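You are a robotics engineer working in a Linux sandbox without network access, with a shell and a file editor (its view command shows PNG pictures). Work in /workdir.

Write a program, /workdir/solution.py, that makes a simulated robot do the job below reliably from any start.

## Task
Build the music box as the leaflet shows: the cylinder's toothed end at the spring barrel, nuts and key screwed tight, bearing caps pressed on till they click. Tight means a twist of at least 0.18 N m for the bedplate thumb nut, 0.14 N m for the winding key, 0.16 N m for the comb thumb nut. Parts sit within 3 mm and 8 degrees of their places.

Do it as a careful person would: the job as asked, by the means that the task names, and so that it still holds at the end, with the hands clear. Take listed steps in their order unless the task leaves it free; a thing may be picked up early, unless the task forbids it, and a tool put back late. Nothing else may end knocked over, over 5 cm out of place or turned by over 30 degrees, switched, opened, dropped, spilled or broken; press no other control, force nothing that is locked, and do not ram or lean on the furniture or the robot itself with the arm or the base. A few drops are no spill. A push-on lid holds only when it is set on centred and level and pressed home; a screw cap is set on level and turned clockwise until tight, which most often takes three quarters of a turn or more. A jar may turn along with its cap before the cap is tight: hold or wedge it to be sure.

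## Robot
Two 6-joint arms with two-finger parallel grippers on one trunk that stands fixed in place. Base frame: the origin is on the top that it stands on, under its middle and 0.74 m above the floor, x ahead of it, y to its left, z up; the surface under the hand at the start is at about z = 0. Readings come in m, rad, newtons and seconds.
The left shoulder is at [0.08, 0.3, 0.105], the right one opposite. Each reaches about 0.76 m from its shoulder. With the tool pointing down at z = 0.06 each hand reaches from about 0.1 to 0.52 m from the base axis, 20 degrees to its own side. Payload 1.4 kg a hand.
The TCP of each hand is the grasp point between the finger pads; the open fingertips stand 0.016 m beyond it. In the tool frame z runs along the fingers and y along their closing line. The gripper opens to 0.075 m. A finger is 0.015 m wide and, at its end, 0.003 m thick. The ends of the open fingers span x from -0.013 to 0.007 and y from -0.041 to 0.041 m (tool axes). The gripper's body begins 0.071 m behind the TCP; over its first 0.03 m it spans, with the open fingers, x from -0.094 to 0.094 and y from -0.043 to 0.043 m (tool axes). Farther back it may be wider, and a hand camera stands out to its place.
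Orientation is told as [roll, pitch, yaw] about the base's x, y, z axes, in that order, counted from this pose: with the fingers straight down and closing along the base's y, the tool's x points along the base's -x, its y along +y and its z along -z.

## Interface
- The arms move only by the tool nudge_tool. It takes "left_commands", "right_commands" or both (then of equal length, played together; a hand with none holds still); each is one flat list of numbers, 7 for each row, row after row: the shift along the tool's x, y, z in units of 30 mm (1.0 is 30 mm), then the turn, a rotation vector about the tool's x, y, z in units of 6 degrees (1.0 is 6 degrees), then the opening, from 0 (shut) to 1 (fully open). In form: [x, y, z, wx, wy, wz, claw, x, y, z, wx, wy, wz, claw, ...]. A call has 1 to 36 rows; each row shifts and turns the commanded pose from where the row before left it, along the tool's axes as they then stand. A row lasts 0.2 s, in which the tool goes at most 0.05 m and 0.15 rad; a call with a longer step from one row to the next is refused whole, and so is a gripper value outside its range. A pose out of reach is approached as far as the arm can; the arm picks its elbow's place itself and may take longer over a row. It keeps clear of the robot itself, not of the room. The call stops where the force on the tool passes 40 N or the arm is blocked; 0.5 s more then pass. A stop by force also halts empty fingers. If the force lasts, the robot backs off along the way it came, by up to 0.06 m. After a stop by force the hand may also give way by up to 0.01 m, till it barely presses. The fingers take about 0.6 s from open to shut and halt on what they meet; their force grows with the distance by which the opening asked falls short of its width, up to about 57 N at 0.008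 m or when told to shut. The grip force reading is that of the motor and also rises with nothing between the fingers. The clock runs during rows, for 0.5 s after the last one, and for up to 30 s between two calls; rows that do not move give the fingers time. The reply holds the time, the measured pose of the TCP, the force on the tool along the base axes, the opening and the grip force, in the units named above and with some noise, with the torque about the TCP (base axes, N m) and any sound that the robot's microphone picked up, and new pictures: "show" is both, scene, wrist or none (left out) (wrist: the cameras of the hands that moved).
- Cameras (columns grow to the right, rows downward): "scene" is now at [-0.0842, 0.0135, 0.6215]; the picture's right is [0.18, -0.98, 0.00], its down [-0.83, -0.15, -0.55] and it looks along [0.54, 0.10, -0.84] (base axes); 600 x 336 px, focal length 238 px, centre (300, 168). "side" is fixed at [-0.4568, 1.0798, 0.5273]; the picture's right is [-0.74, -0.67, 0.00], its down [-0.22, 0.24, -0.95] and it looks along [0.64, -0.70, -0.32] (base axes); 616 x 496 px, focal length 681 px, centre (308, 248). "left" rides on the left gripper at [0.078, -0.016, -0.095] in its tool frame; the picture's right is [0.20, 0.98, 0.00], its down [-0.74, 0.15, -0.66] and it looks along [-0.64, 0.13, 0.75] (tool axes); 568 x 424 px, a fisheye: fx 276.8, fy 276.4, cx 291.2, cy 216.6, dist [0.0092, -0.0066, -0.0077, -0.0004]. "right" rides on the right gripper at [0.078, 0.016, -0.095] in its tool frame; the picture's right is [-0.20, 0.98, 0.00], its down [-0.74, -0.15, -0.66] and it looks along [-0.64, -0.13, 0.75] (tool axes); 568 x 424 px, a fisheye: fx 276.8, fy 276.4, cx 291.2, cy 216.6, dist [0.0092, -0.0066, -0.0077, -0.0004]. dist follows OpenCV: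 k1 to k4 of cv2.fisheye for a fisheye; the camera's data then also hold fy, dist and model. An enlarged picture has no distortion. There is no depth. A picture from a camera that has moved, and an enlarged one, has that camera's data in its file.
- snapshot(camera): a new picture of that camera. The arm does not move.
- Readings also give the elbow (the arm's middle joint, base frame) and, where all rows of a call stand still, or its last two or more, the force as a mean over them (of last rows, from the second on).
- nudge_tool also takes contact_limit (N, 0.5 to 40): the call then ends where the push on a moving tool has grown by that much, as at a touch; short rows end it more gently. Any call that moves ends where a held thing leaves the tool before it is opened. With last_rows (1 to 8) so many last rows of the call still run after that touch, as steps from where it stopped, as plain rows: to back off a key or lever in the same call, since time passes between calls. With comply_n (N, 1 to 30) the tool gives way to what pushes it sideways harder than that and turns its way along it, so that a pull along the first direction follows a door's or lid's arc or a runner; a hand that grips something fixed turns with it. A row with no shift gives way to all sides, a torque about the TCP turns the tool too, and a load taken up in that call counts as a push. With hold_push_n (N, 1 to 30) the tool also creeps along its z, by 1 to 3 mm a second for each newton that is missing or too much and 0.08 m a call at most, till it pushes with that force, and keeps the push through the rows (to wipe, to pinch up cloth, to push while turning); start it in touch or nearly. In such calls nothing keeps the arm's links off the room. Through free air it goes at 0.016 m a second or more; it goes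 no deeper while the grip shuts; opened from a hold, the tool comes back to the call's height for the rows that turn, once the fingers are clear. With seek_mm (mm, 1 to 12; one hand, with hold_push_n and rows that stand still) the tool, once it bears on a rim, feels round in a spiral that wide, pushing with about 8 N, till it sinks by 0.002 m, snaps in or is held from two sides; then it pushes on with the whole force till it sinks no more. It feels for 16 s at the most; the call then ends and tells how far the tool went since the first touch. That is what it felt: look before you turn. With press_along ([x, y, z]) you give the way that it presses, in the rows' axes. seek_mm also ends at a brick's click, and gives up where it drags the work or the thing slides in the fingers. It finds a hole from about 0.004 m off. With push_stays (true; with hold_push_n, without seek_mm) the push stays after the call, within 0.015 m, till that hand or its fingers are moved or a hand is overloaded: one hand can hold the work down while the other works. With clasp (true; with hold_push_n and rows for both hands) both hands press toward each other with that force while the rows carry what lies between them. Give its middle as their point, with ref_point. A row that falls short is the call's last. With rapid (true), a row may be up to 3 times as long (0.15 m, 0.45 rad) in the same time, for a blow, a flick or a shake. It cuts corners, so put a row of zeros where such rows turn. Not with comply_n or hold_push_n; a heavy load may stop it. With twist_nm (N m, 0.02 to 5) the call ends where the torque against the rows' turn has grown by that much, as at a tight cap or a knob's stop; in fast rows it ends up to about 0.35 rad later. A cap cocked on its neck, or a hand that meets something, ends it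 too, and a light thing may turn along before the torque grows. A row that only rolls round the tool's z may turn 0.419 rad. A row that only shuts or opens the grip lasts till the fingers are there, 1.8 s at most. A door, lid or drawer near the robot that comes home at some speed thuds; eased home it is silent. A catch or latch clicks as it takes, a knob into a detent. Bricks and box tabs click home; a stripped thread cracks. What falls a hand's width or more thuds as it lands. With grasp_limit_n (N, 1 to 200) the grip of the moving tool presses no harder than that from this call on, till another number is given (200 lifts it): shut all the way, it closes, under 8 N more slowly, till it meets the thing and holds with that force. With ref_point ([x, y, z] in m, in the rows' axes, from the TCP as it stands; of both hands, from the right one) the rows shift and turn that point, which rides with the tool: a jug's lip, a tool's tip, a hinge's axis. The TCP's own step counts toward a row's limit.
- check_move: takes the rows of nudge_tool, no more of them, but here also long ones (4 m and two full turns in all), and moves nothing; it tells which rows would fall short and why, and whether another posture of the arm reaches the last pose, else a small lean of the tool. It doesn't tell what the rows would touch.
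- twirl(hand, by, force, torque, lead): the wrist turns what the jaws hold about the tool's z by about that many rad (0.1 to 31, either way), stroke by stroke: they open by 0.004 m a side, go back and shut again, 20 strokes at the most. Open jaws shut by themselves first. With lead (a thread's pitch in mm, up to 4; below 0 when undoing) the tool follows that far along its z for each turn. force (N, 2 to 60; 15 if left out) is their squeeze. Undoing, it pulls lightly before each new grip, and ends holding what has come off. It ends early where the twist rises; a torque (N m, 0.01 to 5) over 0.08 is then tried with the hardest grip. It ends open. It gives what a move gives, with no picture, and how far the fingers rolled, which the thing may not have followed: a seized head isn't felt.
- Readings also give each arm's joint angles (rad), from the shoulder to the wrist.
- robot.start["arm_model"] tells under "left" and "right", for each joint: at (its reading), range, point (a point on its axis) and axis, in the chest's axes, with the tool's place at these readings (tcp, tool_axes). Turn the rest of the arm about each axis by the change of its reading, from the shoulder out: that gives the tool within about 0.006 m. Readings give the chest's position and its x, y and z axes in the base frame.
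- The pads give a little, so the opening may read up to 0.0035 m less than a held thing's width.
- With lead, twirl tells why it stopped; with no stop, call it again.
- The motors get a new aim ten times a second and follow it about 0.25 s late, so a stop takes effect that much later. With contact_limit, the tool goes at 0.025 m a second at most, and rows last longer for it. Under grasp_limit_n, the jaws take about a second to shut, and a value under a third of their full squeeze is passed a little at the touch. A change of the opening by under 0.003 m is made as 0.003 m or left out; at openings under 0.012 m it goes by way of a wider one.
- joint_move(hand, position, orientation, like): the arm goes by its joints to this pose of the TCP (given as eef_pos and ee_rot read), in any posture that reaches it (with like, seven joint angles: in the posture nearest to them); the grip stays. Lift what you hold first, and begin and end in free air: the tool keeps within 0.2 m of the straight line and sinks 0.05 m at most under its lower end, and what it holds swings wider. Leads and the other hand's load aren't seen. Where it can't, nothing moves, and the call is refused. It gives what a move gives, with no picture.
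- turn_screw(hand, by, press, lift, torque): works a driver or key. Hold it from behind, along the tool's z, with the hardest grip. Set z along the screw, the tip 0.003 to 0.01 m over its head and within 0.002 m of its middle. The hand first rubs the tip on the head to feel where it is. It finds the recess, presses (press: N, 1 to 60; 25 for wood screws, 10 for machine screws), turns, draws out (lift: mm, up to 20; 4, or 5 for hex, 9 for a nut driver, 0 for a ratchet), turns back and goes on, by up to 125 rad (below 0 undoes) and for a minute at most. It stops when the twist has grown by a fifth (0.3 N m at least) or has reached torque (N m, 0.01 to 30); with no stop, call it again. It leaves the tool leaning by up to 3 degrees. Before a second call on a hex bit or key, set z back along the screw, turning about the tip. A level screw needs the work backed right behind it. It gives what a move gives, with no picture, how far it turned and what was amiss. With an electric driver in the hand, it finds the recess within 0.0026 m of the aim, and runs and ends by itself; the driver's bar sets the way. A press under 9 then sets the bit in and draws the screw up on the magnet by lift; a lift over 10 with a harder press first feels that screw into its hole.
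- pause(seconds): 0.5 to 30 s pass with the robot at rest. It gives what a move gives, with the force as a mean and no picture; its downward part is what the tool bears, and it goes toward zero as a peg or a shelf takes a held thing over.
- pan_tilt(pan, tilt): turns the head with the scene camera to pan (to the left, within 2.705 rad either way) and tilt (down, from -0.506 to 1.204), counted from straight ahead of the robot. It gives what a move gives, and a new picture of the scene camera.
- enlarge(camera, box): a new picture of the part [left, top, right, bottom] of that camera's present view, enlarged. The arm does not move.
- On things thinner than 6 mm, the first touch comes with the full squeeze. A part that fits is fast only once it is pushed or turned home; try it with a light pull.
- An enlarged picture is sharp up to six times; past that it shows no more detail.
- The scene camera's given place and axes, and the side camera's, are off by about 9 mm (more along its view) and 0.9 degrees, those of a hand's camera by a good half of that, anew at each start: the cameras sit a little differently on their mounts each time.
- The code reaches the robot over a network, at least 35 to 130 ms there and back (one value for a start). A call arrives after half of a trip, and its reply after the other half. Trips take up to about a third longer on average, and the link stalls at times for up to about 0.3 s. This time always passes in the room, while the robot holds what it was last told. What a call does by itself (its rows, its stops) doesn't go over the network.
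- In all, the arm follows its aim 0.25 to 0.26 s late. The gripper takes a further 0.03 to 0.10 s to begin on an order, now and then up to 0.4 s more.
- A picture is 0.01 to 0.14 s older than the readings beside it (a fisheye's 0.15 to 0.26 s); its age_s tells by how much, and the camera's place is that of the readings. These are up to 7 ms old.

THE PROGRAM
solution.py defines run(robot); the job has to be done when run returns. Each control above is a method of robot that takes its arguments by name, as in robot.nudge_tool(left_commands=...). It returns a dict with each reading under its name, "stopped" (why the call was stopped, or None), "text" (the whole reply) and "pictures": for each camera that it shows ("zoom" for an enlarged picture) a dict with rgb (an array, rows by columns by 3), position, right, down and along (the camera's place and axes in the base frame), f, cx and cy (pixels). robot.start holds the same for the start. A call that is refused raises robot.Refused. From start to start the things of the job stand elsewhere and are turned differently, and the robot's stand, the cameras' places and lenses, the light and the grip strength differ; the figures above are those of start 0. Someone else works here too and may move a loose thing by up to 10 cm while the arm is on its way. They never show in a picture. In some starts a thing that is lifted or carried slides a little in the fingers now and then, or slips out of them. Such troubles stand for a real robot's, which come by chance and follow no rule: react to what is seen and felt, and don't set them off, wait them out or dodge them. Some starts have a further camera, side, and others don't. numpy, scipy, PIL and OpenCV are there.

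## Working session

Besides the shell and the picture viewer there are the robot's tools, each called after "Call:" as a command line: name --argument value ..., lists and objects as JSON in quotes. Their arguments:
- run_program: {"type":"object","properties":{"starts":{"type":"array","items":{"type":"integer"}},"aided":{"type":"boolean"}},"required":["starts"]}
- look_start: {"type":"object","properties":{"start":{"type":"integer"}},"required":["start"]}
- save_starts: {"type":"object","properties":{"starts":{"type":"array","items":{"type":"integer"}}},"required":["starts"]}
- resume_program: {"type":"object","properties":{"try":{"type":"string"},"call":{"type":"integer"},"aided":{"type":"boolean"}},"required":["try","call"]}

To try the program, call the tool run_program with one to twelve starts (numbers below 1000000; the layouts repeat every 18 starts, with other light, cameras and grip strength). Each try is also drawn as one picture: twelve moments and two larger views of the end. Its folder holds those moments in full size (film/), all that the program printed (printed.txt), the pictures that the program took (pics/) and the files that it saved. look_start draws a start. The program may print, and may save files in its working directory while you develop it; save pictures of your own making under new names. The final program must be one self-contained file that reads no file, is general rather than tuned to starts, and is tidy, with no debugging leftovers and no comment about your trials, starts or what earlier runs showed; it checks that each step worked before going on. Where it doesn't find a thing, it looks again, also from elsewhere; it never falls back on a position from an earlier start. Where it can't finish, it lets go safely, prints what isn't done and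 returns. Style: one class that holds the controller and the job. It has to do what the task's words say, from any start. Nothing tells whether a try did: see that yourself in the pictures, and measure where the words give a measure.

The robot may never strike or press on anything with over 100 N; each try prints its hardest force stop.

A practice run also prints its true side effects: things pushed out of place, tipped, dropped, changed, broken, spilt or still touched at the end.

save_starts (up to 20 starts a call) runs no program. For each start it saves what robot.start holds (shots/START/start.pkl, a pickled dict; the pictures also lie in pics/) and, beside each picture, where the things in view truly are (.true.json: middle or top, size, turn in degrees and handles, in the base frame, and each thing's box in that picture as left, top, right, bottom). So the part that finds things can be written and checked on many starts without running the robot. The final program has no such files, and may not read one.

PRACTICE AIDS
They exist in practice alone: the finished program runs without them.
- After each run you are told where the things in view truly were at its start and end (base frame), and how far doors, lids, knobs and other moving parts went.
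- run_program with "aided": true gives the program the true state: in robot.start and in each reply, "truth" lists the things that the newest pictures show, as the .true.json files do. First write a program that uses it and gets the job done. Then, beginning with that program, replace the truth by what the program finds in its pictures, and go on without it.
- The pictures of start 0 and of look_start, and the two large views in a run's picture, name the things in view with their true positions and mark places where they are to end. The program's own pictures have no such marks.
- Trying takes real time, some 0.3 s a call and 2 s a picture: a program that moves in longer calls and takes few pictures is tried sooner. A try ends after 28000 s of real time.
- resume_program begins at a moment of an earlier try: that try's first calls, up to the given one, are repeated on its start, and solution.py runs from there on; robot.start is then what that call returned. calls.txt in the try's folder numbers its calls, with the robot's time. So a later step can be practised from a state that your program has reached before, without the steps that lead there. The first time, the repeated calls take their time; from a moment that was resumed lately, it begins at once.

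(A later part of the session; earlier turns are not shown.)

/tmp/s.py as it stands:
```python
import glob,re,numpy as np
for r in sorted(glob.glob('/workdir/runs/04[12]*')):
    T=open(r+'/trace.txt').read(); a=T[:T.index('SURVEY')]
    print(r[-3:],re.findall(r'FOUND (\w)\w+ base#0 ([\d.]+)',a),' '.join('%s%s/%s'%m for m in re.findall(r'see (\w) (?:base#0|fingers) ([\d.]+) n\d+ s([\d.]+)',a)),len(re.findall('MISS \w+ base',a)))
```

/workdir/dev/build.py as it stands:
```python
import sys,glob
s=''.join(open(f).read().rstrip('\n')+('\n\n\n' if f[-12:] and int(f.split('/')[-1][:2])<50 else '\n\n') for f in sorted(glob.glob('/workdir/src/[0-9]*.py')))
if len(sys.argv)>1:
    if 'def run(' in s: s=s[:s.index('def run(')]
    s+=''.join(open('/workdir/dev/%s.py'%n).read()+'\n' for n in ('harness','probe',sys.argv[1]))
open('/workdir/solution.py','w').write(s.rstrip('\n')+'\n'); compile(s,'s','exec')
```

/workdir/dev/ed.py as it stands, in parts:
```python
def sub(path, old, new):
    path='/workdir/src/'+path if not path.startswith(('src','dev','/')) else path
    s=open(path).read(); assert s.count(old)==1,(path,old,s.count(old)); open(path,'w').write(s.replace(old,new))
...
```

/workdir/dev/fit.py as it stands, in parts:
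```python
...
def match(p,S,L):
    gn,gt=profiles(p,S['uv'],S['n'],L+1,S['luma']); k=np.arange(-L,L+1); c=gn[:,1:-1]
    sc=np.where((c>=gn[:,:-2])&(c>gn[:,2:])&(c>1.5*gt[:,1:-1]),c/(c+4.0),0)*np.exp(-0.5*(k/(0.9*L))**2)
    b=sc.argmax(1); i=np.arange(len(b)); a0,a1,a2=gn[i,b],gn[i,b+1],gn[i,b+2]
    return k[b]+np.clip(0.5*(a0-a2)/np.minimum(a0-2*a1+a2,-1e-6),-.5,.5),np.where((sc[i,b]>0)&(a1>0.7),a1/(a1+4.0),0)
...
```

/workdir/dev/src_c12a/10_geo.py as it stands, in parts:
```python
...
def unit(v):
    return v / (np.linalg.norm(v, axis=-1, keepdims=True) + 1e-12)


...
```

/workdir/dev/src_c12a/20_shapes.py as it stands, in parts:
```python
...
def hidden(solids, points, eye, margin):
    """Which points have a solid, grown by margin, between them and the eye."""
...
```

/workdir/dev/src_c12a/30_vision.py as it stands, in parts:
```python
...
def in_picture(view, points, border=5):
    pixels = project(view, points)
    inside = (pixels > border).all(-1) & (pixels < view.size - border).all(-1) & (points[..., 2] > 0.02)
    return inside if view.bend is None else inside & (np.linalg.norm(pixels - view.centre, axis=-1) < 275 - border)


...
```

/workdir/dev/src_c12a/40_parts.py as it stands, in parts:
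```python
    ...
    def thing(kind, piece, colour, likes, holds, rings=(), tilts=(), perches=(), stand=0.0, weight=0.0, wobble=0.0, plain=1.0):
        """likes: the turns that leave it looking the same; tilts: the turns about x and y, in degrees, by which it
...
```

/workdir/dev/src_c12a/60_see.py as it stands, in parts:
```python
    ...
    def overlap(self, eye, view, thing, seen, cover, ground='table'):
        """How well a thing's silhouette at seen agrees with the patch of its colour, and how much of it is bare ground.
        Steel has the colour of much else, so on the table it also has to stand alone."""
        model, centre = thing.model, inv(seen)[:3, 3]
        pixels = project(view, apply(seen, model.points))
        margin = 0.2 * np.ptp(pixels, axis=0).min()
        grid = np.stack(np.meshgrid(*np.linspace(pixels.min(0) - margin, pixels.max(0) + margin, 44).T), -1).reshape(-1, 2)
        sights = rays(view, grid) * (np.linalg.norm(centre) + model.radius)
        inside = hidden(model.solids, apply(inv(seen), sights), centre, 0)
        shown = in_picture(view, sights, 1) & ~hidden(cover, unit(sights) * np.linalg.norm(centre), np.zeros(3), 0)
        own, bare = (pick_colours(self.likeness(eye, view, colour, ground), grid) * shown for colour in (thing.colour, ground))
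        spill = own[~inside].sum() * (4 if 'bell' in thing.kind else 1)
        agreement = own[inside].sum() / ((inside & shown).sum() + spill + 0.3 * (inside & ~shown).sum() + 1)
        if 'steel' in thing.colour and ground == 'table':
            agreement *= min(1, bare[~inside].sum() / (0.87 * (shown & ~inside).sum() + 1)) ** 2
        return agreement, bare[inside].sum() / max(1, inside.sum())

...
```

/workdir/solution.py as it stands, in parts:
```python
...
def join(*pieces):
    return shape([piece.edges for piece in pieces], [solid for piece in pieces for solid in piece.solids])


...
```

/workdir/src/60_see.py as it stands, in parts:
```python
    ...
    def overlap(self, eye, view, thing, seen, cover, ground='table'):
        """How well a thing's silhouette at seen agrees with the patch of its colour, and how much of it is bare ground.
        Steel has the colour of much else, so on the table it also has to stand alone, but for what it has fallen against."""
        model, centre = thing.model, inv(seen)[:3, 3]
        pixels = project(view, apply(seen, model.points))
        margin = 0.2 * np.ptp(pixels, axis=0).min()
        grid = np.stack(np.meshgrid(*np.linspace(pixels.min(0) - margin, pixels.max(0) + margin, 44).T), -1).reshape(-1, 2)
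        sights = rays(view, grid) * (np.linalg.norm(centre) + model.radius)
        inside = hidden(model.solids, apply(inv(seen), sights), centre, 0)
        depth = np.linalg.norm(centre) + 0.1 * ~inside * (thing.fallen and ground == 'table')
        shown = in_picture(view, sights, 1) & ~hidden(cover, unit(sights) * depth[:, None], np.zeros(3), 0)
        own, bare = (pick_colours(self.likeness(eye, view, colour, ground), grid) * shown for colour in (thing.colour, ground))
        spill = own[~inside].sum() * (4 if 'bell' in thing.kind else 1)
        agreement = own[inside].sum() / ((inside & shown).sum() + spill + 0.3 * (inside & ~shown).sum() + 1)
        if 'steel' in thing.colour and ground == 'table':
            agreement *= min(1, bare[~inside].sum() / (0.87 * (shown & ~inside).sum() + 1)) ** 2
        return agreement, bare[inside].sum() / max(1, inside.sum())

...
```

Call:
run_program --starts '[2702,2703,2705,2707,2710,2712,2716,2717]'

```text
start 2702: the program ran to its end; ended at 2380 s after 1946 calls; force stops 0; side effects: none; picture: runs/050_start2702/film.png
truly, at the start (base frame, m): bedplate middle [0.466, 0.588, 0.026], turned -89.0 degrees; spring barrel middle [0.36, 0.69, 0.012], turned 152.0 degrees; pinned cylinder middle [0.538, -0.002, 0.018], turned -99.0 degrees; steel comb middle [0.231, 0.108, 0.006], turned 84.0 degrees; governor middle [0.42, -0.018, 0.024], turned -27.0 degrees; governor fan middle [0.274, -0.048, 0.007], turned 111.0 degrees; large bell middle [0.436, -0.137, 0.013], turned 30.0 degrees; middle bell middle [0.125, -0.037, 0.013], turned 169.0 degrees; small bell middle [0.629, -0.151, 0.013], turned -136.0 degrees; bedplate thumb nut middle [0.26, 0.46, 0.009], turned 62.0 degrees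; bedplate thumb nut middle [0.32, 0.464, 0.009], turned -122.0 degrees; winding key middle [0.233, 0.554, 0.007], turned 4.0 degrees; bearing cap middle [0.314, 0.528, 0.008], turned -3.0 degrees; bearing cap middle [0.229, 0.716, 0.008], turned 23.0 degrees; comb thumb nut middle [0.476, 0.085, 0.009], turned 112.0 degrees; comb thumb nut middle [0.346, -0.231, 0.009], turned 65.0 degrees
truly, at the end (base frame, m): bedplate middle [0.376, 0.28, 0.055], turned -90.0 degrees; spring barrel middle [0.402, 0.381, 0.046], turned -135.0 degrees; pinned cylinder middle [0.388, 0.281, 0.058], turned -90.0 degrees; steel comb middle [0.349, 0.281, 0.063], turned -90.0 degrees; governor middle [0.402, 0.18, 0.058], turned 0.0 degrees; governor fan middle [0.402, 0.18, 0.071], turned 45.0 degrees; large bell middle [0.462, 0.342, 0.088], turned 40.0 degrees; middle bell middle [0.462, 0.28, 0.088], turned 161.0 degrees; small bell middle [0.462, 0.224, 0.088], turned -96.0 degrees; bedplate thumb nut middle [0.338, 0.18, 0.049], turned -129.0 degrees; bedplate thumb nut middle [0.338, 0.38, 0.049], turned -90.0 degrees; winding key middle [0.403, 0.381, 0.076], turned 0.0 degrees; bearing cap middle [0.388, 0.214, 0.076], turned -91.0 degrees; bearing cap middle [0.389, 0.346, 0.076], turned 90.0 degrees; comb thumb nut middle [0.338, 0.243, 0.083], turned 23.0 degrees; comb thumb nut middle [0.339, 0.317, 0.083], turned 73.0 degrees
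The music box is built.

start 2703: the program ran to its end; ended at 3231 s after 3595 calls; force stops 0; side effects: mb governor on the floor; picture: runs/050_start2703/film.png
truly, at the start (base frame, m): bedplate middle [0.478, 0.664, 0.026], turned 85.0 degrees; spring barrel middle [0.34, 0.728, 0.012], turned 69.0 degrees; pinned cylinder middle [0.491, -0.028, 0.018], turned -92.0 degrees; steel comb middle [0.418, 0.039, 0.006], turned 101.0 degrees; governor middle [0.354, 0.057, 0.024], turned -127.0 degrees; governor fan middle [0.394, -0.17, 0.007], turned -153.0 degrees; large bell middle [0.172, 0.257, 0.013], turned 174.0 degrees; middle bell middle [0.661, -0.065, 0.013], turned 33.0 degrees; small bell middle [0.226, 0.035, 0.013], turned -111.0 degrees; bedplate thumb nut middle [0.309, 0.554, 0.009], turned 13.0 degrees; bedplate thumb nut middle [0.292, 0.492, 0.009], turned 7.0 degrees; winding key middle [0.229, 0.52, 0.007], turned -142.0 degrees; bearing cap middle [0.196, 0.446, 0.008], turned -113.0 degrees; bearing cap middle [0.252, 0.632, 0.008], turned -126.0 degrees; comb thumb nut middle [0.297, -0.048, 0.009], turned -22.0 degrees; comb thumb nut middle [0.495, -0.156, 0.009], turned 173.0 degrees
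truly, at the end (base frame, m): bedplate middle [0.375, 0.279, 0.055], turned -90.0 degrees; spring barrel middle [0.402, 0.381, 0.046], turned -154.0 degrees; pinned cylinder middle [0.388, 0.279, 0.058], turned -90.0 degrees; steel comb middle [0.415, 0.077, 0.022], turned 130.0 degrees; governor middle [-0.568, -0.681, -0.729], turned 156.0 degrees; governor fan middle [0.394, -0.17, 0.007], turned -153.0 degrees; large bell middle [0.462, 0.342, 0.088], turned 140.0 degrees; middle bell middle [0.566, -0.058, 0.013], turned 175.0 degrees; small bell middle [0.462, 0.224, 0.088], turned 35.0 degrees; bedplate thumb nut middle [0.348, 0.503, 0.009], turned 67.0 degrees; bedplate thumb nut middle [0.25, 0.606, 0.013], turned 68.0 degrees; winding key middle [0.402, 0.38, 0.076], turned 77.0 degrees; bearing cap middle [0.388, 0.345, 0.076], turned -89.0 degrees; bearing cap middle [0.388, 0.213, 0.076], turned 90.0 degrees; comb thumb nut middle [0.297, -0.048, 0.009], turned -22.0 degrees; comb thumb nut middle [0.495, -0.156, 0.009], turned 173.0 degrees
The music box is built.

start 2705: the program ran to its end; ended at 553 s after 249 calls; force stops 0; side effects: none; picture: runs/050_start2705/film.png
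truly, at the start (base frame, m): bedplate middle [0.456, 0.663, 0.026], turned -85.0 degrees; spring barrel middle [0.31, 0.808, 0.012], turned -128.0 degrees; pinned cylinder middle [0.5, 0.035, 0.018], turned -146.0 degrees; steel comb middle [0.551, -0.145, 0.006], turned 139.0 degrees; governor middle [0.382, 0.086, 0.024], turned 85.0 degrees; governor fan middle [0.357, -0.183, 0.007], turned -60.0 degrees; large bell middle [0.22, 0.057, 0.013], turned 143.0 degrees; middle bell middle [0.291, -0.033, 0.013], turned -125.0 degrees; small bell middle [0.193, 0.142, 0.013], turned 93.0 degrees; bedplate thumb nut middle [0.349, 0.563, 0.009], turned 118.0 degrees; bedplate thumb nut middle [0.336, 0.514, 0.009], turned 174.0 degrees; winding key middle [0.23, 0.535, 0.007], turned 124.0 degrees; bearing cap middle [0.1, 0.527, 0.008], turned 93.0 degrees; bearing cap middle [0.227, 0.708, 0.008], turned -100.0 degrees; comb thumb nut middle [0.307, 0.057, 0.009], turned 30.0 degrees; comb thumb nut middle [0.441, -0.053, 0.009], turned 64.0 degrees
truly, at the end (base frame, m): bedplate middle [0.533, 0.469, 0.042], turned -90.0 degrees; spring barrel middle [0.31, 0.808, 0.012], turned -128.0 degrees; pinned cylinder middle [0.5, 0.035, 0.018], turned -146.0 degrees; steel comb middle [0.551, -0.145, 0.006], turned 139.0 degrees; governor middle [0.382, 0.086, 0.024], turned 85.0 degrees; governor fan middle [0.357, -0.183, 0.007], turned -60.0 degrees; large bell middle [0.22, 0.057, 0.013], turned 143.0 degrees; middle bell middle [0.291, -0.033, 0.013], turned -125.0 degrees; small bell middle [0.193, 0.142, 0.013], turned 93.0 degrees; bedplate thumb nut middle [0.349, 0.563, 0.009], turned 118.0 degrees; bedplate thumb nut middle [0.336, 0.514, 0.009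], turned 174.0 degrees; winding key middle [0.23, 0.535, 0.007], turned 124.0 degrees; bearing cap middle [0.1, 0.527, 0.008], turned 93.0 degrees; bearing cap middle [0.227, 0.708, 0.008], turned -100.0 degrees; comb thumb nut middle [0.307, 0.057, 0.009], turned 30.0 degrees; comb thumb nut middle [0.441, -0.053, 0.009], turned 64.0 degrees
Stopped: the bedplate would not go home
Not done: bedplate nut, bedplate nut, cylinder, cap, cap, comb, comb nut, comb nut, governor, barrel, fan, key, large bell, middle bell, small bell

start 2707: the program ran to its end; ended at 4412 s after 2761 calls; force stops 0; side effects: none; picture: runs/050_start2707/film.png
truly, at the start (base frame, m): bedplate middle [0.602, 0.324, 0.026], turned -177.0 degrees; spring barrel middle [0.452, 0.454, 0.012], turned -5.0 degrees; pinned cylinder middle [0.57, -0.272, 0.018], turned 114.0 degrees; steel comb middle [0.209, 0.026, 0.006], turned 74.0 degrees; governor middle [0.439, -0.509, 0.024], turned -34.0 degrees; governor fan middle [0.327, -0.427, 0.007], turned 59.0 degrees; large bell middle [0.31, -0.225, 0.013], turned 105.0 degrees; middle bell middle [0.443, -0.247, 0.013], turned -140.0 degrees; small bell middle [0.353, -0.504, 0.013], turned -176.0 degrees; bedplate thumb nut middle [0.354, 0.229, 0.009], turned 62.0 degrees; bedplate thumb nut middle [0.279, 0.342, 0.009], turned -135.0 degrees; winding key middle [0.259, 0.202, 0.007], turned 27.0 degrees; bearing cap middle [0.364, 0.169, 0.008], turned 74.0 degrees; bearing cap middle [0.41, 0.268, 0.008], turned 24.0 degrees; comb thumb nut middle [0.396, -0.31, 0.009], turned -138.0 degrees; comb thumb nut middle [0.465, -0.408, 0.009], turned -44.0 degrees
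truly, at the end (base frame, m): bedplate middle [0.374, -0.019, 0.055], turned -90.0 degrees; spring barrel middle [0.4, 0.081, 0.046], turned 121.0 degrees; pinned cylinder middle [0.387, -0.02, 0.058], turned -90.0 degrees; steel comb middle [0.347, -0.019, 0.063], turned -90.0 degrees; governor middle [0.4, -0.12, 0.058], turned 90.0 degrees; governor fan middle [0.4, -0.121, 0.071], turned 179.0 degrees; large bell middle [0.431, -0.084, 0.046], turned 88.0 degrees; middle bell middle [0.295, -0.577, 0.013], turned 16.0 degrees; small bell middle [0.462, -0.076, 0.088], turned -93.0 degrees; bedplate thumb nut middle [0.316, 0.137, 0.013], turned 106.0 degrees; bedplate thumb nut middle [0.337, 0.08, 0.049], turned -16.0 degrees; winding key middle [0.4, 0.082, 0.076], turned 61.0 degrees; bearing cap middle [0.366, 0.067, 0.043], turned -144.0 degrees; bearing cap middle [0.387, 0.047, 0.076], turned -91.0 degrees; comb thumb nut middle [0.337, -0.057, 0.083], turned 62.0 degrees; comb thumb nut middle [0.337, 0.017, 0.083], turned -5.0 degrees
The music box is built.

start 2710: the program ran to its end; ended at 4106 s after 2751 calls; force stops 0; side effects: none; picture: runs/050_start2710/film.png
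truly, at the start (base frame, m): bedplate middle [0.42, 0.235, 0.026], turned -90.0 degrees; spring barrel middle [0.237, 0.283, 0.012], turned -107.0 degrees; pinned cylinder middle [0.387, -0.27, 0.018], turned 11.0 degrees; steel comb middle [0.567, -0.518, 0.006], turned -130.0 degrees; governor middle [0.254, -0.254, 0.024], turned 174.0 degrees; governor fan middle [0.316, -0.346, 0.007], turned 149.0 degrees; large bell middle [0.111, -0.148, 0.013], turned -29.0 degrees; middle bell middle [0.355, -0.453, 0.013], turned 106.0 degrees; small bell middle [0.183, -0.319, 0.013], turned 101.0 degrees; bedplate thumb nut middle [0.314, 0.153, 0.009], turned -11.0 degrees; bedplate thumb nut middle [0.313, 0.245, 0.009], turned -92.0 degrees; winding key middle [0.167, 0.089, 0.007], turned 45.0 degrees; bearing cap middle [0.267, 0.148, 0.008], turned 20.0 degrees; bearing cap middle [0.153, 0.21, 0.008], turned 117.0 degrees; comb thumb nut middle [0.464, -0.38, 0.009], turned 18.0 degrees; comb thumb nut middle [0.13, -0.436, 0.009], turned -96.0 degrees
truly, at the end (base frame, m): bedplate middle [0.328, -0.068, 0.055], turned -91.0 degrees; spring barrel middle [0.356, 0.032, 0.046], turned -144.0 degrees; pinned cylinder middle [0.341, -0.069, 0.058], turned -91.0 degrees; steel comb middle [0.488, -0.176, 0.006], turned -84.0 degrees; governor middle [0.352, -0.17, 0.058], turned -1.0 degrees; governor fan middle [0.351, -0.17, 0.071], turned -46.0 degrees; large bell middle [0.312, -0.056, 0.061], turned -35.0 degrees; middle bell middle [0.415, -0.069, 0.088], turned 84.0 degrees; small bell middle [0.413, -0.126, 0.088], turned -148.0 degrees; bedplate thumb nut middle [0.058, -0.019, 0.013], turned 127.0 degrees; bedplate thumb nut middle [0.294,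 0.033, 0.049], turned -9.0 degrees; winding key middle [0.357, 0.032, 0.076], turned 59.0 degrees; bearing cap middle [0.342, -0.002, 0.076], turned -92.0 degrees; bearing cap middle [0.312, -0.117, 0.043], turned -45.0 degrees; comb thumb nut middle [0.464, -0.38, 0.009], turned 18.0 degrees; comb thumb nut middle [0.13, -0.436, 0.009], turned -96.0 degrees
The music box is built.

start 2712: the program ran to its end; ended at 2832 s after 2122 calls; force stops 0; side effects: mb bed nut1 on the floor; picture: runs/050_start2712/film.png
truly, at the start (base frame, m): bedplate middle [0.47, 0.585, 0.026], turned -90.0 degrees; spring barrel middle [0.306, 0.667, 0.012], turned -122.0 degrees; pinned cylinder middle [0.474, 0.009, 0.018], turned -97.0 degrees; steel comb middle [0.218, 0.134, 0.006], turned 92.0 degrees; governor middle [0.501, -0.152, 0.024], turned 85.0 degrees; governor fan middle [0.286, 0.01, 0.007], turned 177.0 degrees; large bell middle [0.392, 0.068, 0.013], turned -88.0 degrees; middle bell middle [0.167, -0.061, 0.013], turned -71.0 degrees; small bell middle [0.297, -0.055, 0.013], turned -171.0 degrees; bedplate thumb nut middle [0.366, 0.488, 0.009], turned 178.0 degrees; bedplate thumb nut middle [0.348, 0.543, 0.009], turned 144.0 degrees; winding key middle [0.193, 0.442, 0.007], turned -39.0 degrees; bearing cap middle [0.294, 0.538, 0.008], turned 37.0 degrees; bearing cap middle [0.205, 0.596, 0.008], turned -52.0 degrees; comb thumb nut middle [0.357, -0.155, 0.009], turned -10.0 degrees; comb thumb nut middle [0.394, -0.248, 0.009], turned -168.0 degrees
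truly, at the end (base frame, m): bedplate middle [0.374, 0.28, 0.055], turned -90.0 degrees; spring barrel middle [0.401, 0.381, 0.046], turned -119.0 degrees; pinned cylinder middle [0.387, 0.281, 0.058], turned -90.0 degrees; steel comb middle [0.347, 0.281, 0.063], turned -89.0 degrees; governor middle [0.402, 0.179, 0.058], turned -90.0 degrees; governor fan middle [0.333, 0.08, 0.006], turned -74.0 degrees; large bell middle [0.375, 0.107, 0.014], turned -85.0 degrees; middle bell middle [0.462, 0.28, 0.088], turned 0.0 degrees; small bell middle [0.462, 0.224, 0.088], turned -5.0 degrees; bedplate thumb nut middle [0.066, 1.256, -0.727], turned 27.0 degrees; bedplate thumb nut middle [0.338, 0.18, 0.049], turned 133.0 degrees; winding key middle [0.401, 0.381, 0.076], turned -59.0 degrees; bearing cap middle [0.387, 0.214, 0.076], turned -91.0 degrees; bearing cap middle [0.387, 0.346, 0.076], turned -91.0 degrees; comb thumb nut middle [0.337, 0.243, 0.083], turned -67.0 degrees; comb thumb nut middle [0.337, 0.317, 0.083], turned 124.0 degrees
The music box is built.

start 2716: the program ran to its end; ended at 3189 s after 2683 calls; force stops 0; side effects: mb bed nut1 on the floor; picture: runs/050_start2716/film.png
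truly, at the start (base frame, m): bedplate middle [0.37, 0.535, 0.026], turned -90.0 degrees; spring barrel middle [0.23, 0.582, 0.012], turned -142.0 degrees; pinned cylinder middle [0.384, -0.006, 0.018], turned -74.0 degrees; steel comb middle [0.247, -0.003, 0.006], turned 172.0 degrees; governor middle [0.16, -0.235, 0.024], turned 57.0 degrees; governor fan middle [0.295, -0.247, 0.007], turned -54.0 degrees; large bell middle [0.097, 0.068, 0.013], turned -30.0 degrees; middle bell middle [0.429, -0.171, 0.013], turned 140.0 degrees; small bell middle [0.12, -0.082, 0.013], turned -48.0 degrees; bedplate thumb nut middle [0.262, 0.441, 0.009], turned 2.0 degrees; bedplate thumb nut middle [0.163, 0.458, 0.009], turned -96.0 degrees; winding key middle [0.132, 0.372, 0.007], turned -8.0 degrees; bearing cap middle [0.027, 0.456, 0.008], turned -63.0 degrees; bearing cap middle [0.228, 0.701, 0.008], turned -103.0 degrees; comb thumb nut middle [0.341, -0.173, 0.009], turned 57.0 degrees; comb thumb nut middle [0.315, -0.116, 0.009], turned 87.0 degrees
truly, at the end (base frame, m): bedplate middle [0.274, 0.232, 0.055], turned -90.0 degrees; spring barrel middle [0.301, 0.333, 0.046], turned -11.0 degrees; pinned cylinder middle [0.287, 0.232, 0.058], turned -90.0 degrees; steel comb middle [0.247, 0.232, 0.063], turned -90.0 degrees; governor middle [0.301, 0.131, 0.058], turned 0.0 degrees; governor fan middle [0.3, 0.132, 0.071], turned -120.0 degrees; large bell middle [0.204, 0.069, 0.027], turned 29.0 degrees; middle bell middle [0.362, 0.231, 0.088], turned 131.0 degrees; small bell middle [0.362, 0.175, 0.088], turned 153.0 degrees; bedplate thumb nut middle [-0.274, 1.551, -0.727], turned -66.0 degrees; bedplate thumb nut middle [0.238, 0.331, 0.049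], turned -51.0 degrees; winding key middle [0.132, 0.372, 0.007], turned -8.0 degrees; bearing cap middle [0.287, 0.298, 0.076], turned -90.0 degrees; bearing cap middle [0.287, 0.166, 0.076], turned 89.0 degrees; comb thumb nut middle [0.237, 0.269, 0.083], turned 170.0 degrees; comb thumb nut middle [0.237, 0.195, 0.083], turned 140.0 degrees
The music box is built.

start 2717: the program ran to its end; ended at 1088 s after 613 calls; force stops 0; side effects: none; picture: runs/050_start2717/film.png
truly, at the start (base frame, m): bedplate middle [0.453, 0.679, 0.026], turned -101.0 degrees; spring barrel middle [0.131, 0.602, 0.012], turned -154.0 degrees; pinned cylinder middle [0.391, 0.026, 0.018], turned -77.0 degrees; steel comb middle [0.085, 0.141, 0.006], turned -45.0 degrees; governor middle [0.219, 0.038, 0.024], turned -22.0 degrees; governor fan middle [0.206, -0.047, 0.007], turned 179.0 degrees; large bell middle [0.119, -0.037, 0.013], turned 146.0 degrees; middle bell middle [0.372, -0.174, 0.013], turned -40.0 degrees; small bell middle [0.296, -0.069, 0.013], turned -24.0 degrees; bedplate thumb nut middle [0.381, 0.472, 0.009], turned 129.0 degrees; bedplate thumb nut middle [0.301, 0.605, 0.009], turned -114.0 degrees; winding key middle [0.098, 0.457, 0.007], turned -157.0 degrees; bearing cap middle [0.262, 0.656, 0.008], turned -173.0 degrees; bearing cap middle [0.102, 0.726, 0.008], turned -151.0 degrees; comb thumb nut middle [0.197, -0.094, 0.009], turned -120.0 degrees; comb thumb nut middle [0.259, -0.165, 0.009], turned 146.0 degrees
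truly, at the end (base frame, m): bedplate middle [0.276, 0.281, 0.055], turned -90.0 degrees; spring barrel middle [0.131, 0.602, 0.012], turned -154.0 degrees; pinned cylinder middle [0.432, 0.18, 0.019], turned -106.0 degrees; steel comb middle [0.085, 0.141, 0.006], turned -45.0 degrees; governor middle [0.219, 0.038, 0.024], turned -22.0 degrees; governor fan middle [0.206, -0.047, 0.007], turned 179.0 degrees; large bell middle [0.119, -0.037, 0.013], turned 146.0 degrees; middle bell middle [0.372, -0.174, 0.013], turned -40.0 degrees; small bell middle [0.296, -0.069, 0.013], turned -24.0 degrees; bedplate thumb nut middle [0.238, 0.18, 0.049], turned 176.0 degrees; bedplate thumb nut middle [0.238, 0.38, 0.049], turned 152.0 degrees; winding key middle [0.098, 0.457, 0.007], turned -157.0 degrees; bearing cap middle [0.265, 0.662, 0.008], turned 176.0 degrees; bearing cap middle [0.102, 0.726, 0.008], turned -151.0 degrees; comb thumb nut middle [0.197, -0.094, 0.009], turned -120.0 degrees; comb thumb nut middle [0.259, -0.165, 0.009], turned 146.0 degrees
Stopped: the cylinder would not go home
Not done: cap, cap, comb, comb nut, comb nut, governor, barrel, fan, key, large bell, middle bell, small bell
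```

```bash
cd /workdir
python3 - <<'E'
import glob,re
for r in sorted(glob.glob('/workdir/runs/050_*')):
    L=open(r+'/trace.txt').read().split('\n'); print(r[-4:],'drops',sum('] DROP' in l for l in L),'stuck',sum('STUCK' in l for l in L),'shoves',sum('SHOVE' in l for l in L))
    last=[];ev=[]
    for l in L:
        if 'CHECKPOINT' in l: last=[];ev=[];name=l[:30]
        if '] DROP' in l: last.append(re.sub(r'\s+',' ',l)); ev=[]
        m=re.match(r'\[(\d+)\] FOUND (\w)\w+ ([\w #]+?) ([\d.]+) \[(.*?)\] up \[(.*?)\]',l)
        if m: ev.append('%s:F%s,%s,q%s@%s,up%s'%(m[1],m[2],m[3][:4],m[4],'/'.join('%.0f'%float(x) for x in m[5].split()),m[6].split()[-1]))
        if 'SHOVE' in l: ev.append('SHOVE'+l.split()[-1])
        if re.search(r'\] plan .*\ds$',l): ev.append('noplan')
        m=re.search(r"FAILED.*\('(\w+)', \d+\)\]",l)
        if m: ev.append('F:'+m[1])
        if 'CRASH' in l: ev.append('CRASH')
        if 'STUCK' in l: print('  ',l[:45],'|',last[-1:] ,len(ev),' '.join(ev[:7]))
E
```

```text
2702 drops 30 stuck 0 shoves 1
2703 drops 19 stuck 5 shoves 5
   [662] STUCK too many calls | ['[339] DROP bedplate nut#8 [30.79 54.69 7.03]'] 9 F:insert 348:Fl,bedp,q0.76@35/50/1,up-1. F:take 440:Fl,bedp,q0.35@24/61/1,up1. 444:Fl,cap#,q0.70@25/64/1,up1. F:take 630:Fl,bedp,q0.35@24/61/1,up1.
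   [1143] STUCK too many calls | [] 6 675:Fl,bedp,q0.37@24/61/1,up1. 683:Fl,cap#,q0.55@25/64/1,up1. F:take 876:Fl,bedp,q0.36@24/61/1,up1. 883:Fl,cap#,q0.43@25/64/1,up1. F:take
   [1930] STUCK too many calls | ['[1461] DROP comb#3 [40.44 7.49 7.46]'] 18 F:insert 1528:Fl,comb,q0.38@56/8/1,up0.9 noplan noplan SHOVE0 1612:Fl,bedp,q0.37@34/51/1,up1. 1642:Fl,comb,q0.42@57/9/0,up0.85
   [2411] STUCK too many calls | ['[1982] DROP governor#4 [30.79 9.15 7.88]'] 6 1991:Fs,gove,q0.68@28/11/1,up-0. 2105:Fl,gove,q0.42@8/-22/1,up-0. 2112:Fl,comb,q0.53@53/18/3,up0.9 noplan noplan SHOVE0
   [3516] STUCK too many calls | ['[3054] DROP middle bell#15 [59.77 -4.05 7.08]'] 4 3101:Fr,midd,q0.47@54/39/2,up-0.76 noplan 3396:Fl,midd,q0.39@48/17/5,up-0.86 F:take
2705 drops 1 stuck 1 shoves 1
   [248] STUCK the bedplate would not go home | ['[114] DROP bedplate#1 [45.43 45.26 17.6 ]'] 41 F:insert 120:Fs,bedp,q0.40@51/47/5,up0.97 noplan 129:Fs,bedp,q0.37@51/47/5,up0.97 noplan 140:Fs,bedp,q0.37@52/47/4,up0.97 noplan
2707 drops 27 stuck 4 shoves 43
   [762] STUCK too many calls | [] 69 noplan noplan SHOVE5 308:Fs,bedp,q0.49@39/14/1,up0. noplan noplan SHOVE5
   [1235] STUCK the cap would not go home | ['[1024] DROP cap#10 [38.02 6.35 13.25]'] 40 F:insert 1048:Fl,cap#,q0.78@38/9/5,up0.97 1050:Fl,cap#,q0.56@37/9/5,up-0.19 F:take 1060:Fl,cap#,q0.83@37/9/4,up-0. F:take noplan
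   [2315] STUCK the large bell would not go home | ['[2082] DROP large bell#14 [45.08 -3.96 16.22]'] 66 F:insert 2093:Fr,larg,q0.62@58/19/1,up-0.66 F:take 2116:Fl,smal,q0.56@36/-51/1,up1. 2116:Fl,larg,q0.63@59/23/1,up-0.77 2133:Fl,midd,q0.37@45/-25/1,up1. 2148:Fl,larg,q0.40@59/9/1,up-1.
   [2567] STUCK the middle bell would not go hom | ['[2374] DROP middle bell#15 [ 45.35 -18.07 11.68]'] 56 2389:Fs,midd,q0.65@58/12/2,up-0.72 2399:Fl,larg,q0.44@59/21/1,up-0.66 2399:Fl,midd,q0.38@59/-5/1,up-0.57 F:take noplan noplan SHOVE0
2710 drops 23 stuck 5 shoves 17
   [457] STUCK the bedplate nut would not go hom | ['[372] DROP bedplate nut#11 [29. -7.05 13.09]'] 34 F:insert 387:Fr,bedp,q0.47@6/-2/1,up0. noplan 389:Fr,bedp,q0.55@6/-1/1,up0. 393:Fl,bedp,q0.39@6/-1/1,up-0. F:take 395:Fl,bedp,q0.45@6/-1/1,up0.
   [1137] STUCK too many calls | ['[671] DROP cap#10 [33.61 -0.64 13.21]'] 69 F:insert 690:Fr,cap#,q0.75@31/-10/4,up0.09 noplan noplan SHOVE0 717:Fs,cap#,q0.66@32/-11/4,up-0.11 noplan
   [1227] STUCK the comb would not go home | ['[1150] DROP comb#3 [ 46.9 -16.8 10.09]'] 41 F:insert 1163:Fr,comb,q0.63@49/-16/1,up1. 1165:Fr,cap#,q0.60@32/-11/4,up-0.01 1167:Fr,comb,q0.84@49/-16/1,up1. F:take 1169:Fr,comb,q0.88@49/-16/1,up1. F:take
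   [2171] STUCK too many calls | ['[1903] DROP large bell#14 [32.66 -3.82 14.59]'] 1 F:insert
   [2652] STUCK too many calls | ['[2558] DROP middle bell#15 [ 48.59 -25.74 7.42]'] 1 2572:Fs,midd,q0.58@47/-25/1,up-0.57
2712 drops 29 stuck 2 shoves 1
   [1638] STUCK the fan would not go home | ['[1529] DROP fan#6 [34.21 13.1 11.32]'] 38 F:insert 1542:Fl,fan#,q0.78@33/8/1,up-0. noplan 1550:Fl,fan#,q0.85@33/8/1,up0. noplan 1552:Fl,fan#,q0.80@33/8/1,up0. noplan
   [1926] STUCK the large bell would not go home | ['[1862] DROP large bell#14 [43.53 10.24 9.7 ]'] 40 F:insert 1870:Fl,larg,q0.55@54/37/1,up-0.66 noplan 1872:Fl,larg,q0.42@54/38/1,up-0.66 noplan 1874:Fl,larg,q0.38@54/38/1,up-0.66 noplan
2716 drops 25 stuck 3 shoves 6
   [605] STUCK the bedplate nut would not go hom | [] 43 234:Fr,bedp,q0.44@8/22/1,up0.35 F:take 236:Fr,bedp,q0.39@7/21/1,up0. F:take noplan 247:Fr,bedp,q0.62@8/23/1,up0.24 noplan
   [2007] STUCK too many calls | [] 31 F:take noplan noplan SHOVE0 1591:Fl,key#,q0.41@43/14/2,up1. noplan noplan
   [2488] STUCK too many calls | ['[2022] DROP large bell#14 [22.54 9.94 11.86]'] 21 F:insert 2032:Fl,key#,q0.54@44/19/1,up0.02 2273:Fl,larg,q0.51@5/23/1,up-0.66 F:take F:take F:take F:take
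2717 drops 6 stuck 1 shoves 0
   [612] STUCK the cylinder would not go home | ['[503] DROP cylinder#2 [37.11 18.23 14.99]'] 40 F:insert 517:Fl,cyli,q0.55@44/18/2,up1. noplan 522:Fl,cyli,q0.48@44/18/2,up1. noplan 527:Fl,cyli,q0.47@44/18/2,up1. noplan
```

```bash
cd /workdir; python3 dev/build.py; cp solution.py dev/clean_c12.py; wc -l solution.py; grep -n "open(\|pickle\|import \|print(\|harness\|^class \|^def run" solution.py; python3 -c "import runpy; print(callable(runpy.run_path('solution.py')['run']))"; tail -8 solution.py; stat -c '%y %n' runs/050_start27*/film.png | cut -c1-60
```

```text
2166 solution.py
9:import functools
10:import heapq
11:import itertools
12:from types import SimpleNamespace as Record
14:import cv2
15:import numpy as np
16:from scipy.optimize import linear_sum_assignment
17:from scipy.spatial import ConvexHull
18:from scipy.spatial.transform import Rotation
858:class MusicBoxBuilder:
2154:            print('Stopped:', reason)
2158:        print('Not done: ' + ', '.join(left) if left else 'The music box is built.')
2161:class Stuck(Exception):
2165:def run(robot):
True


class Stuck(Exception):
    """The job cannot go on."""


def run(robot):
    MusicBoxBuilder(robot).build()
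1970-01-01 00:00:00.000000000 +0000 runs/050_start2702/film.
1970-01-01 00:00:00.000000000 +0000 runs/050_start2703/film.
1970-01-01 00:00:00.000000000 +0000 runs/050_start2705/film.
1970-01-01 00:00:00.000000000 +0000 runs/050_start2707/film.
1970-01-01 00:00:00.000000000 +0000 runs/050_start2710/film.
1970-01-01 00:00:00.000000000 +0000 runs/050_start2712/film.
1970-01-01 00:00:00.000000000 +0000 runs/050_start2716/film.
1970-01-01 00:00:00.000000000 +0000 runs/050_start2717/film.
```

Call:
run_program --starts '[3617]'

```text
start 3617: the program ran to its end; ended at 1290 s after 855 calls; force stops 0; side effects: none; picture: runs/051_start3617/film.png
truly, at the start (base frame, m): bedplate middle [0.453, 0.679, 0.026], turned -101.0 degrees; spring barrel middle [0.131, 0.602, 0.012], turned -154.0 degrees; pinned cylinder middle [0.391, 0.026, 0.018], turned -77.0 degrees; steel comb middle [0.085, 0.141, 0.006], turned -45.0 degrees; governor middle [0.219, 0.038, 0.024], turned -22.0 degrees; governor fan middle [0.206, -0.047, 0.007], turned 179.0 degrees; large bell middle [0.119, -0.037, 0.013], turned 146.0 degrees; middle bell middle [0.372, -0.174, 0.013], turned -40.0 degrees; small bell middle [0.296, -0.069, 0.013], turned -24.0 degrees; bedplate thumb nut middle [0.381, 0.472, 0.009], turned 129.0 degrees; bedplate thumb nut middle [0.301, 0.605, 0.009], turned -114.0 degrees; winding key middle [0.098, 0.457, 0.007], turned -157.0 degrees; bearing cap middle [0.262, 0.656, 0.008], turned -173.0 degrees; bearing cap middle [0.102, 0.726, 0.008], turned -151.0 degrees; comb thumb nut middle [0.197, -0.094, 0.009], turned -120.0 degrees; comb thumb nut middle [0.259, -0.165, 0.009], turned 146.0 degrees
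truly, at the end (base frame, m): bedplate middle [0.273, 0.28, 0.055], turned -90.0 degrees; spring barrel middle [0.3, 0.381, 0.046], turned 125.0 degrees; pinned cylinder middle [0.286, 0.28, 0.058], turned -90.0 degrees; steel comb middle [0.246, 0.28, 0.063], turned -90.0 degrees; governor middle [0.299, 0.18, 0.058], turned 0.0 degrees; governor fan middle [0.299, 0.18, 0.071], turned -178.0 degrees; large bell middle [0.361, 0.342, 0.088], turned -93.0 degrees; middle bell middle [0.361, 0.28, 0.088], turned 14.0 degrees; small bell middle [0.361, 0.224, 0.088], turned 20.0 degrees; bedplate thumb nut middle [0.237, 0.38, 0.043], turned 54.0 degrees; bedplate thumb nut middle [0.237, 0.18, 0.043], turned -162.0 degrees; winding key middle [0.301, 0.381, 0.073], turned 76.0 degrees; bearing cap middle [0.287, 0.346, 0.076], turned 90.0 degrees; bearing cap middle [0.286, 0.214, 0.076], turned -90.0 degrees; comb thumb nut middle [0.237, 0.317, 0.078], turned -131.0 degrees; comb thumb nut middle [0.236, 0.243, 0.078], turned 40.0 degrees
The music box is built.
```

```bash
cd /workdir
cd dev && python3 - <<'E'
from ed import *
sub('60_see.py','''        depth = np.linalg.norm(centre) + 0.1 * ~inside * (thing.fallen and ground == 'table')
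        shown = in_picture(view, sights, 1) & ~hidden(cover, unit(sights) * depth[:, None], np.zeros(3), 0)
''','''        shown = in_picture(view, sights, 1) & ~hidden(cover, unit(sights) * np.linalg.norm(centre), np.zeros(3), 0)
''')
sub('60_see.py',''' to stand alone, but for what it has fallen against."""''',''' to stand alone."""''')
E
cd /workdir; f(){ awk -F'[][]' -v a=$2 -v b=$3 '$2>=a && $2<=b' runs/$1/trace.txt | grep -v "see . \|try \|settle\|ADVANCE" | sed 's/  */ /g' | cut -c1-135; }; f 050_start2707 225 372 | head -24; echo; f 050_start2703 340 470 | head -22; echo; f 050_start2710 1163 1180 | head -14; sed -n '153,250p' src/40_parts.py
```

```text
[236] took True 0.0246 [-0.9 -0.8 -2.6]
[238] set down bedplate nut#8
[247] plan bedplate nut#8 [25. 15. 1.] 0.6s left lean 30 -> [0.34 0.08 0.03];
[250] MISS left bedplate nut#8 share 0.23 n 83
[258] FOUND left bedplate nut#8 0.70 [24.04 14.29 1.09] up [0. 0.78 0.63]
[258] FAILED [('take', 2265), ('take', 1713)]
[258] took False 0.0415 [-6.1 0.7 -2.2]
[258] plan bedplate nut#8 [24. 14. 1.] 0.1s left lean 20 -> [0.34 0.08 0.03];
[269] took True 0.0244 [-0.4 1.2 -2.9]
[274] line_up True
[277] bear 3: 5.0 [ 1.3 -5.4 4.7]
[277] lower True [-0.1 -1.1 17.2 -6.5 1.3 34.5] -> [ -0.2 0.4 5. 9. -1.3 -12.9] [ 1.3 -5.4 4.7]
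[278] bear 0: 5.5 [ 2. -5.9 1.8]
[281] sits True [0.39 0.05 6.18] [-2. -0.]
[281] DONE 1 bedplate nut
[281] CHECKPOINT before 2 bedplate nut clock 399.6 real 554
[281] plan bedplate nut#11 [43. 14. 1.] 9.5s
[290] plan bedplate nut#11 [43. 14. 1.] 11.0s
[295] SHOVE bedplate nut#11 5
[308] FOUND scene bedplate nut#11 0.49 [39.46 13.88 1.31] up [-0. 1. 0.]
[308] plan bedplate nut#11 [39. 14. 1.] 7.7s
[317] plan bedplate nut#11 [39. 14. 1.] 10.8s
[322] SHOVE bedplate nut#11 5
[335] FOUND scene bedplate nut#11 0.41 [36.01 13.76 1.31] up [0. 1. 0.]

[341] FAILED [('advance', 2121), ('insert', 1881)]
[348] FOUND left bedplate nut#8 0.76 [34.68 50.31 0.9 ] up [ 0. -0. -1.]
[348] plan bedplate nut#11 [31. 56. 1.] 0.1s left lean 0 -> [0.33 0.38 0.03];
[350] MISS left bedplate nut#11 share 0.12 n 81
[356] FAILED [('take', 2265), ('take', 1713)]
[356] took False 0.0416 [-3. -5.7 -2.6]
[440] FOUND left bedplate nut#11 0.35 [24.14 61.24 0.9 ] up [-0. 0. 1.]
[440] plan bedplate nut#11 [24. 61. 1.] 0.4s left lean 0 -> [0.33 0.38 0.03];
[442] MISS left bedplate nut#11 share 0.37 n 82
[444] FOUND left cap#13 0.70 [24.64 63.64 0.72] up [0. 0. 1.]
[444] FAILED [('take', 2265), ('take', 1713)]
[444] took False 0.0416 [-3.5 -5.9 -1.8]

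[1163] FOUND right comb#3 0.63 [ 49.4 -15.97 0.6 ] up [0. 0. 1.]
[1165] FOUND right cap#10 0.60 [ 31.81 -10.75 4.36] up [-1. 0.04 -0.01]
[1165] plan comb#3 [ 49. -16. 1.] 0.0s right lean 10 -> [ 0.29 -0.06 0.06];
[1167] FOUND right comb#3 0.84 [ 49.36 -16.15 0.61] up [-0. 0. 1.]
[1167] FAILED [('take', 2265), ('take', 1713)]
[1167] took False 0.038 [-9. -2.9 -3.7]
[1167] plan comb#3 [ 49. -16. 1.] 0.0s right lean 10 -> [ 0.29 -0.06 0.06];
[1169] FOUND right comb#3 0.88 [ 49.36 -16.17 0.6 ] up [-0. 0. 1.]
[1169] FAILED [('take', 2265), ('take', 1713)]
[1169] took False 0.038 [8.2 3.2 3. ]
[1169] plan comb#3 [ 49. -16. 1.] 1.8s right lean 0 -> [ 0.39 -0.28 0. ]; right lean 0 -> [ 0.29 -0.06 0.06];
[1171] FOUND right comb#3 0.79 [ 49.35 -15.79 0.6 ] up [ 0. -0. 1.]
[1171] FAILED [('take', 2265), ('take', 1713)]
[1171] took False 0.038 [-1.1 0.1 2.1]
HAND_HULL = hand_model(40).points[ConvexHull(hand_model(40).points).vertices]
FIXTURES = solid_model(join(rod(52, 0, 46), rim(52, 46), rod(40, 46, 98), rim(40, 98),
                            placed(rod(26, 0, 450, 30), pose(turn(-0.4 * Y), [0.012, 0, 0.07])),
                            *[placed(join(box((-38, -102, 0), (38, 102, 6), (4, 10, 0)), rod(45, 0, 150, 8)), at(60, y))
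                              for y in (-300, 300)]))
LEAFLET_SHEET = placed(box((-211, 0, 0), (211, 2, 300), (40, 0, 30)), pose(turn(-0.41 * X)))
LEAFLET = solid_model(hull([(x, y, z) for x in (-215, 215) for y, z in ((-5, 0), (175, 0), (116, 280), (126, 280))]),
                      LEAFLET_SHEET.edges[:, :3])


def yaws(count):
    return pose(spin(2, np.arange(count) * 2 * np.pi / count))


def grips(width, height, ways=(0,), x=0, y=0, leans=LEANS, depth=3, final=True):
    """Ways to hold a part by a point, with the fingertips depth beyond it; final ones may seat it. A hand that leans
    far holds a little higher, to keep the corner of its fingers off what is underneath."""
    point = np.array([x, y, height]) * MM
    return [Record(pose=tool_pose(point + Z * MM * 2 * (25 < lean < 50), np.radians(way), np.radians(lean)) @ at(z=depth - 16),
                   point=point, width=width * MM, final=final) for way in ways for lean in leans]


def end_grips(width, height, ways, x=0, y=0):
    """Holds near either end of a long part, which only serve to bring it to a better place."""
    return [grip for side in (1, -1) for grip in grips(width, height, ways, side * x, side * y, final=False)]


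def ring(width, height, way=0):
    """Holds from all round one line of closing, by which a part that has tipped over is turned up a quarter at a time."""
    return grips(width, height, (way,), leans=[quarter + lean for quarter in (0, 90, 180, 270) for lean in (-20, 0, 20, 52)], final=False)


def make_things():
    def thing(kind, piece, colour, likes, holds, rings=(), tilts=(), perches=(), stand=0.0, weight=0.0, wobble=0.0, plain=1.0):
        """likes: the turns that leave it looking the same; tilts: the turns about x and y, in degrees, by which it
        rests on the table other than upright; perches: those from which it falls upright; wobble: how far it may
        rock when it lies tipped; plain: how much of its outline shows, compared with other things."""
        model = solid_model(piece)
        holds, rings = ([grip for grip in some if distance(open_hand(grip), grip.pose, model, at()) > 0] for some in (holds, rings))
        tilts, perches = ([pose(turn(np.radians([*tilt, 0]))) for tilt in some] for some in (tilts, perches))
        tilts, perches = ([shifted(M, -Z * apply(M, model.points)[:, 2].min()) for M in some] for some in (tilts, perches))
        return Record(kind=kind, model=model, colour=colour, likes=likes, grips=holds, rings=rings, rests=[at(z=stand), *tilts],
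                      perches=perches, weight=weight, wobble=wobble, plain=plain, tipped=kind == 'key', fallen=False,
                      state='lost', host=None, home=None)

    def nut(kind, piece, colour, width, tilt):
        return thing(kind, piece, colour, yaws(24), grips(width, 11), ring(width, 9.5), [(tilt, 0), (90, 0), (180, 0)])

    rolls = pose(spin(0, np.radians(np.arange(0, 360, 15))))
    lying = pose(spin(0, np.pi / 2), np.array([0, 14, 7]) * MM)
    by_wings = [grip for leans, depth in (((55, -55, 70, -70, 90, -90, 110, -110, 125, -125), 4.5), ((-41,), 1.5))
                for grip in grips(42, 21, (90,), leans=leans, depth=depth, final=False)]
    by_ends = [Record(pose=inv(lying) @ grip.pose, width=grip.width, final=False) for grip in grips(26, 7, (0, 180), y=1)]
    things = [thing('base', base_shape(), 'wood', yaws(1), [], stand=6),
              thing('bedplate', bedplate_shape(), 'tan', yaws(1), grips(22, 12, (0, 180), y=-37), weight=8.0),
              thing('cylinder', cylinder_shape(), 'brass', rolls, grips(30, -3, (0, 180)) + end_grips(30, -3, (0, 180), 30), stand=18.4),
              thing('comb', comb_shape(), 'steel', yaws(1), grips(22, 7.5, (0, 180)) + end_grips(22, 7.5, (0, 180), 35)),
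              thing('governor', governor_shape(), 'black', yaws(4), grips(22, 18), ring(22, 15), [(90, 0)]),
              thing('barrel', barrel_shape(), 'orange', yaws(24), grips(44, 9), ring(44, 12), [(90, 0)]),
              thing('fan', fan_shape(), 'brass', yaws(2), grips(13, 7) + grips(40, 7, (90,), final=False), ring(40, 7, 90),
                    [(90, 0)], wobble=0.2),
              thing('key', key_shape(), 'steel', yaws(2), grips(14, 17), by_wings + by_ends, [(90, 0)], wobble=0.1, plain=0.6)]
    for _ in range(2):
        things += [nut('bedplate nut', nut_shape(13.0, 7.3, 3.33), 'black', 26, 51), nut('comb nut', nut_shape(), 'brass', 23, 57),
                   thing('cap', cap_shape(), 'red', yaws(2), grips(17, 8, (90,)) + grips(35, 8) + end_grips(17, 8, (90,), y=10),
                         ring(17, 7.5, 90) + ring(35, 7.5), [(0, 90), (90, 0), (180, 0)])]
    things += [thing(size + ' bell', bell_shape(radius), 'steel', yaws(24), grips(14, 21),
                     ring(14, 23.5) + grips(14, 23.5, leans=(tilt - 38, 50 - tilt), final=False) + ring(2 * radius, 1.5),
                     [(tilt, 0), (180, 0)], [(42, 0)])
               for size, radius, tilt in (('large', 25, 131), ('middle', 21.5, 125), ('small', 18, 118))]
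    for number, one in enumerate(things):
        one.name = (one.kind, number)
    return things


def step(kind, host, seat, depth, torque=0.0, click=False, free=False):
    """One step of the leaflet. depth: how far over its seat a part first meets its host; free: any turn about z will do."""
    return Record(kind=kind, host=host, seat=seat, depth=depth * MM, torque=torque, click=click, free=free,
                  stop=0.006 if torque else 0.004 if click else 0.0, thing=None, rise=None, done=False)


def make_steps():
    sides = (-1, 1)
    return [step('bedplate', 'base', at(0, -20, 23), 19.3),
            *[step('bedplate nut', 'base', at(100 * side, -57, 28), 14.3, 0.18) for side in sides],
            step('cylinder', 'bedplate', at(0, 13, 29.3), 19),
            *[step('cap', 'bedplate', at(66 * side, 13, 39), 6, click=True) for side in sides],
            step('comb', 'bedplate', at(0, -37, 28), 24),
            *[step('comb nut', 'bedplate', at(37 * side, -37, 40), 12, 0.16) for side in sides],
            step('governor', 'bedplate', at(101, 27, 5), 8), step('barrel', 'bedplate', at(-101, 27, 5), 37),
            step('fan', 'governor', at(0, 0, 30), 17, free=True),
            step('key', 'bedplate', at(-101, 27, 29), 13, 0.14, free=True),
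            *[step(size + ' bell', 'base', at(x, 67, 69), 28.5) for size, x in (('large', -62), ('middle', 0), ('small', 56))]]
```

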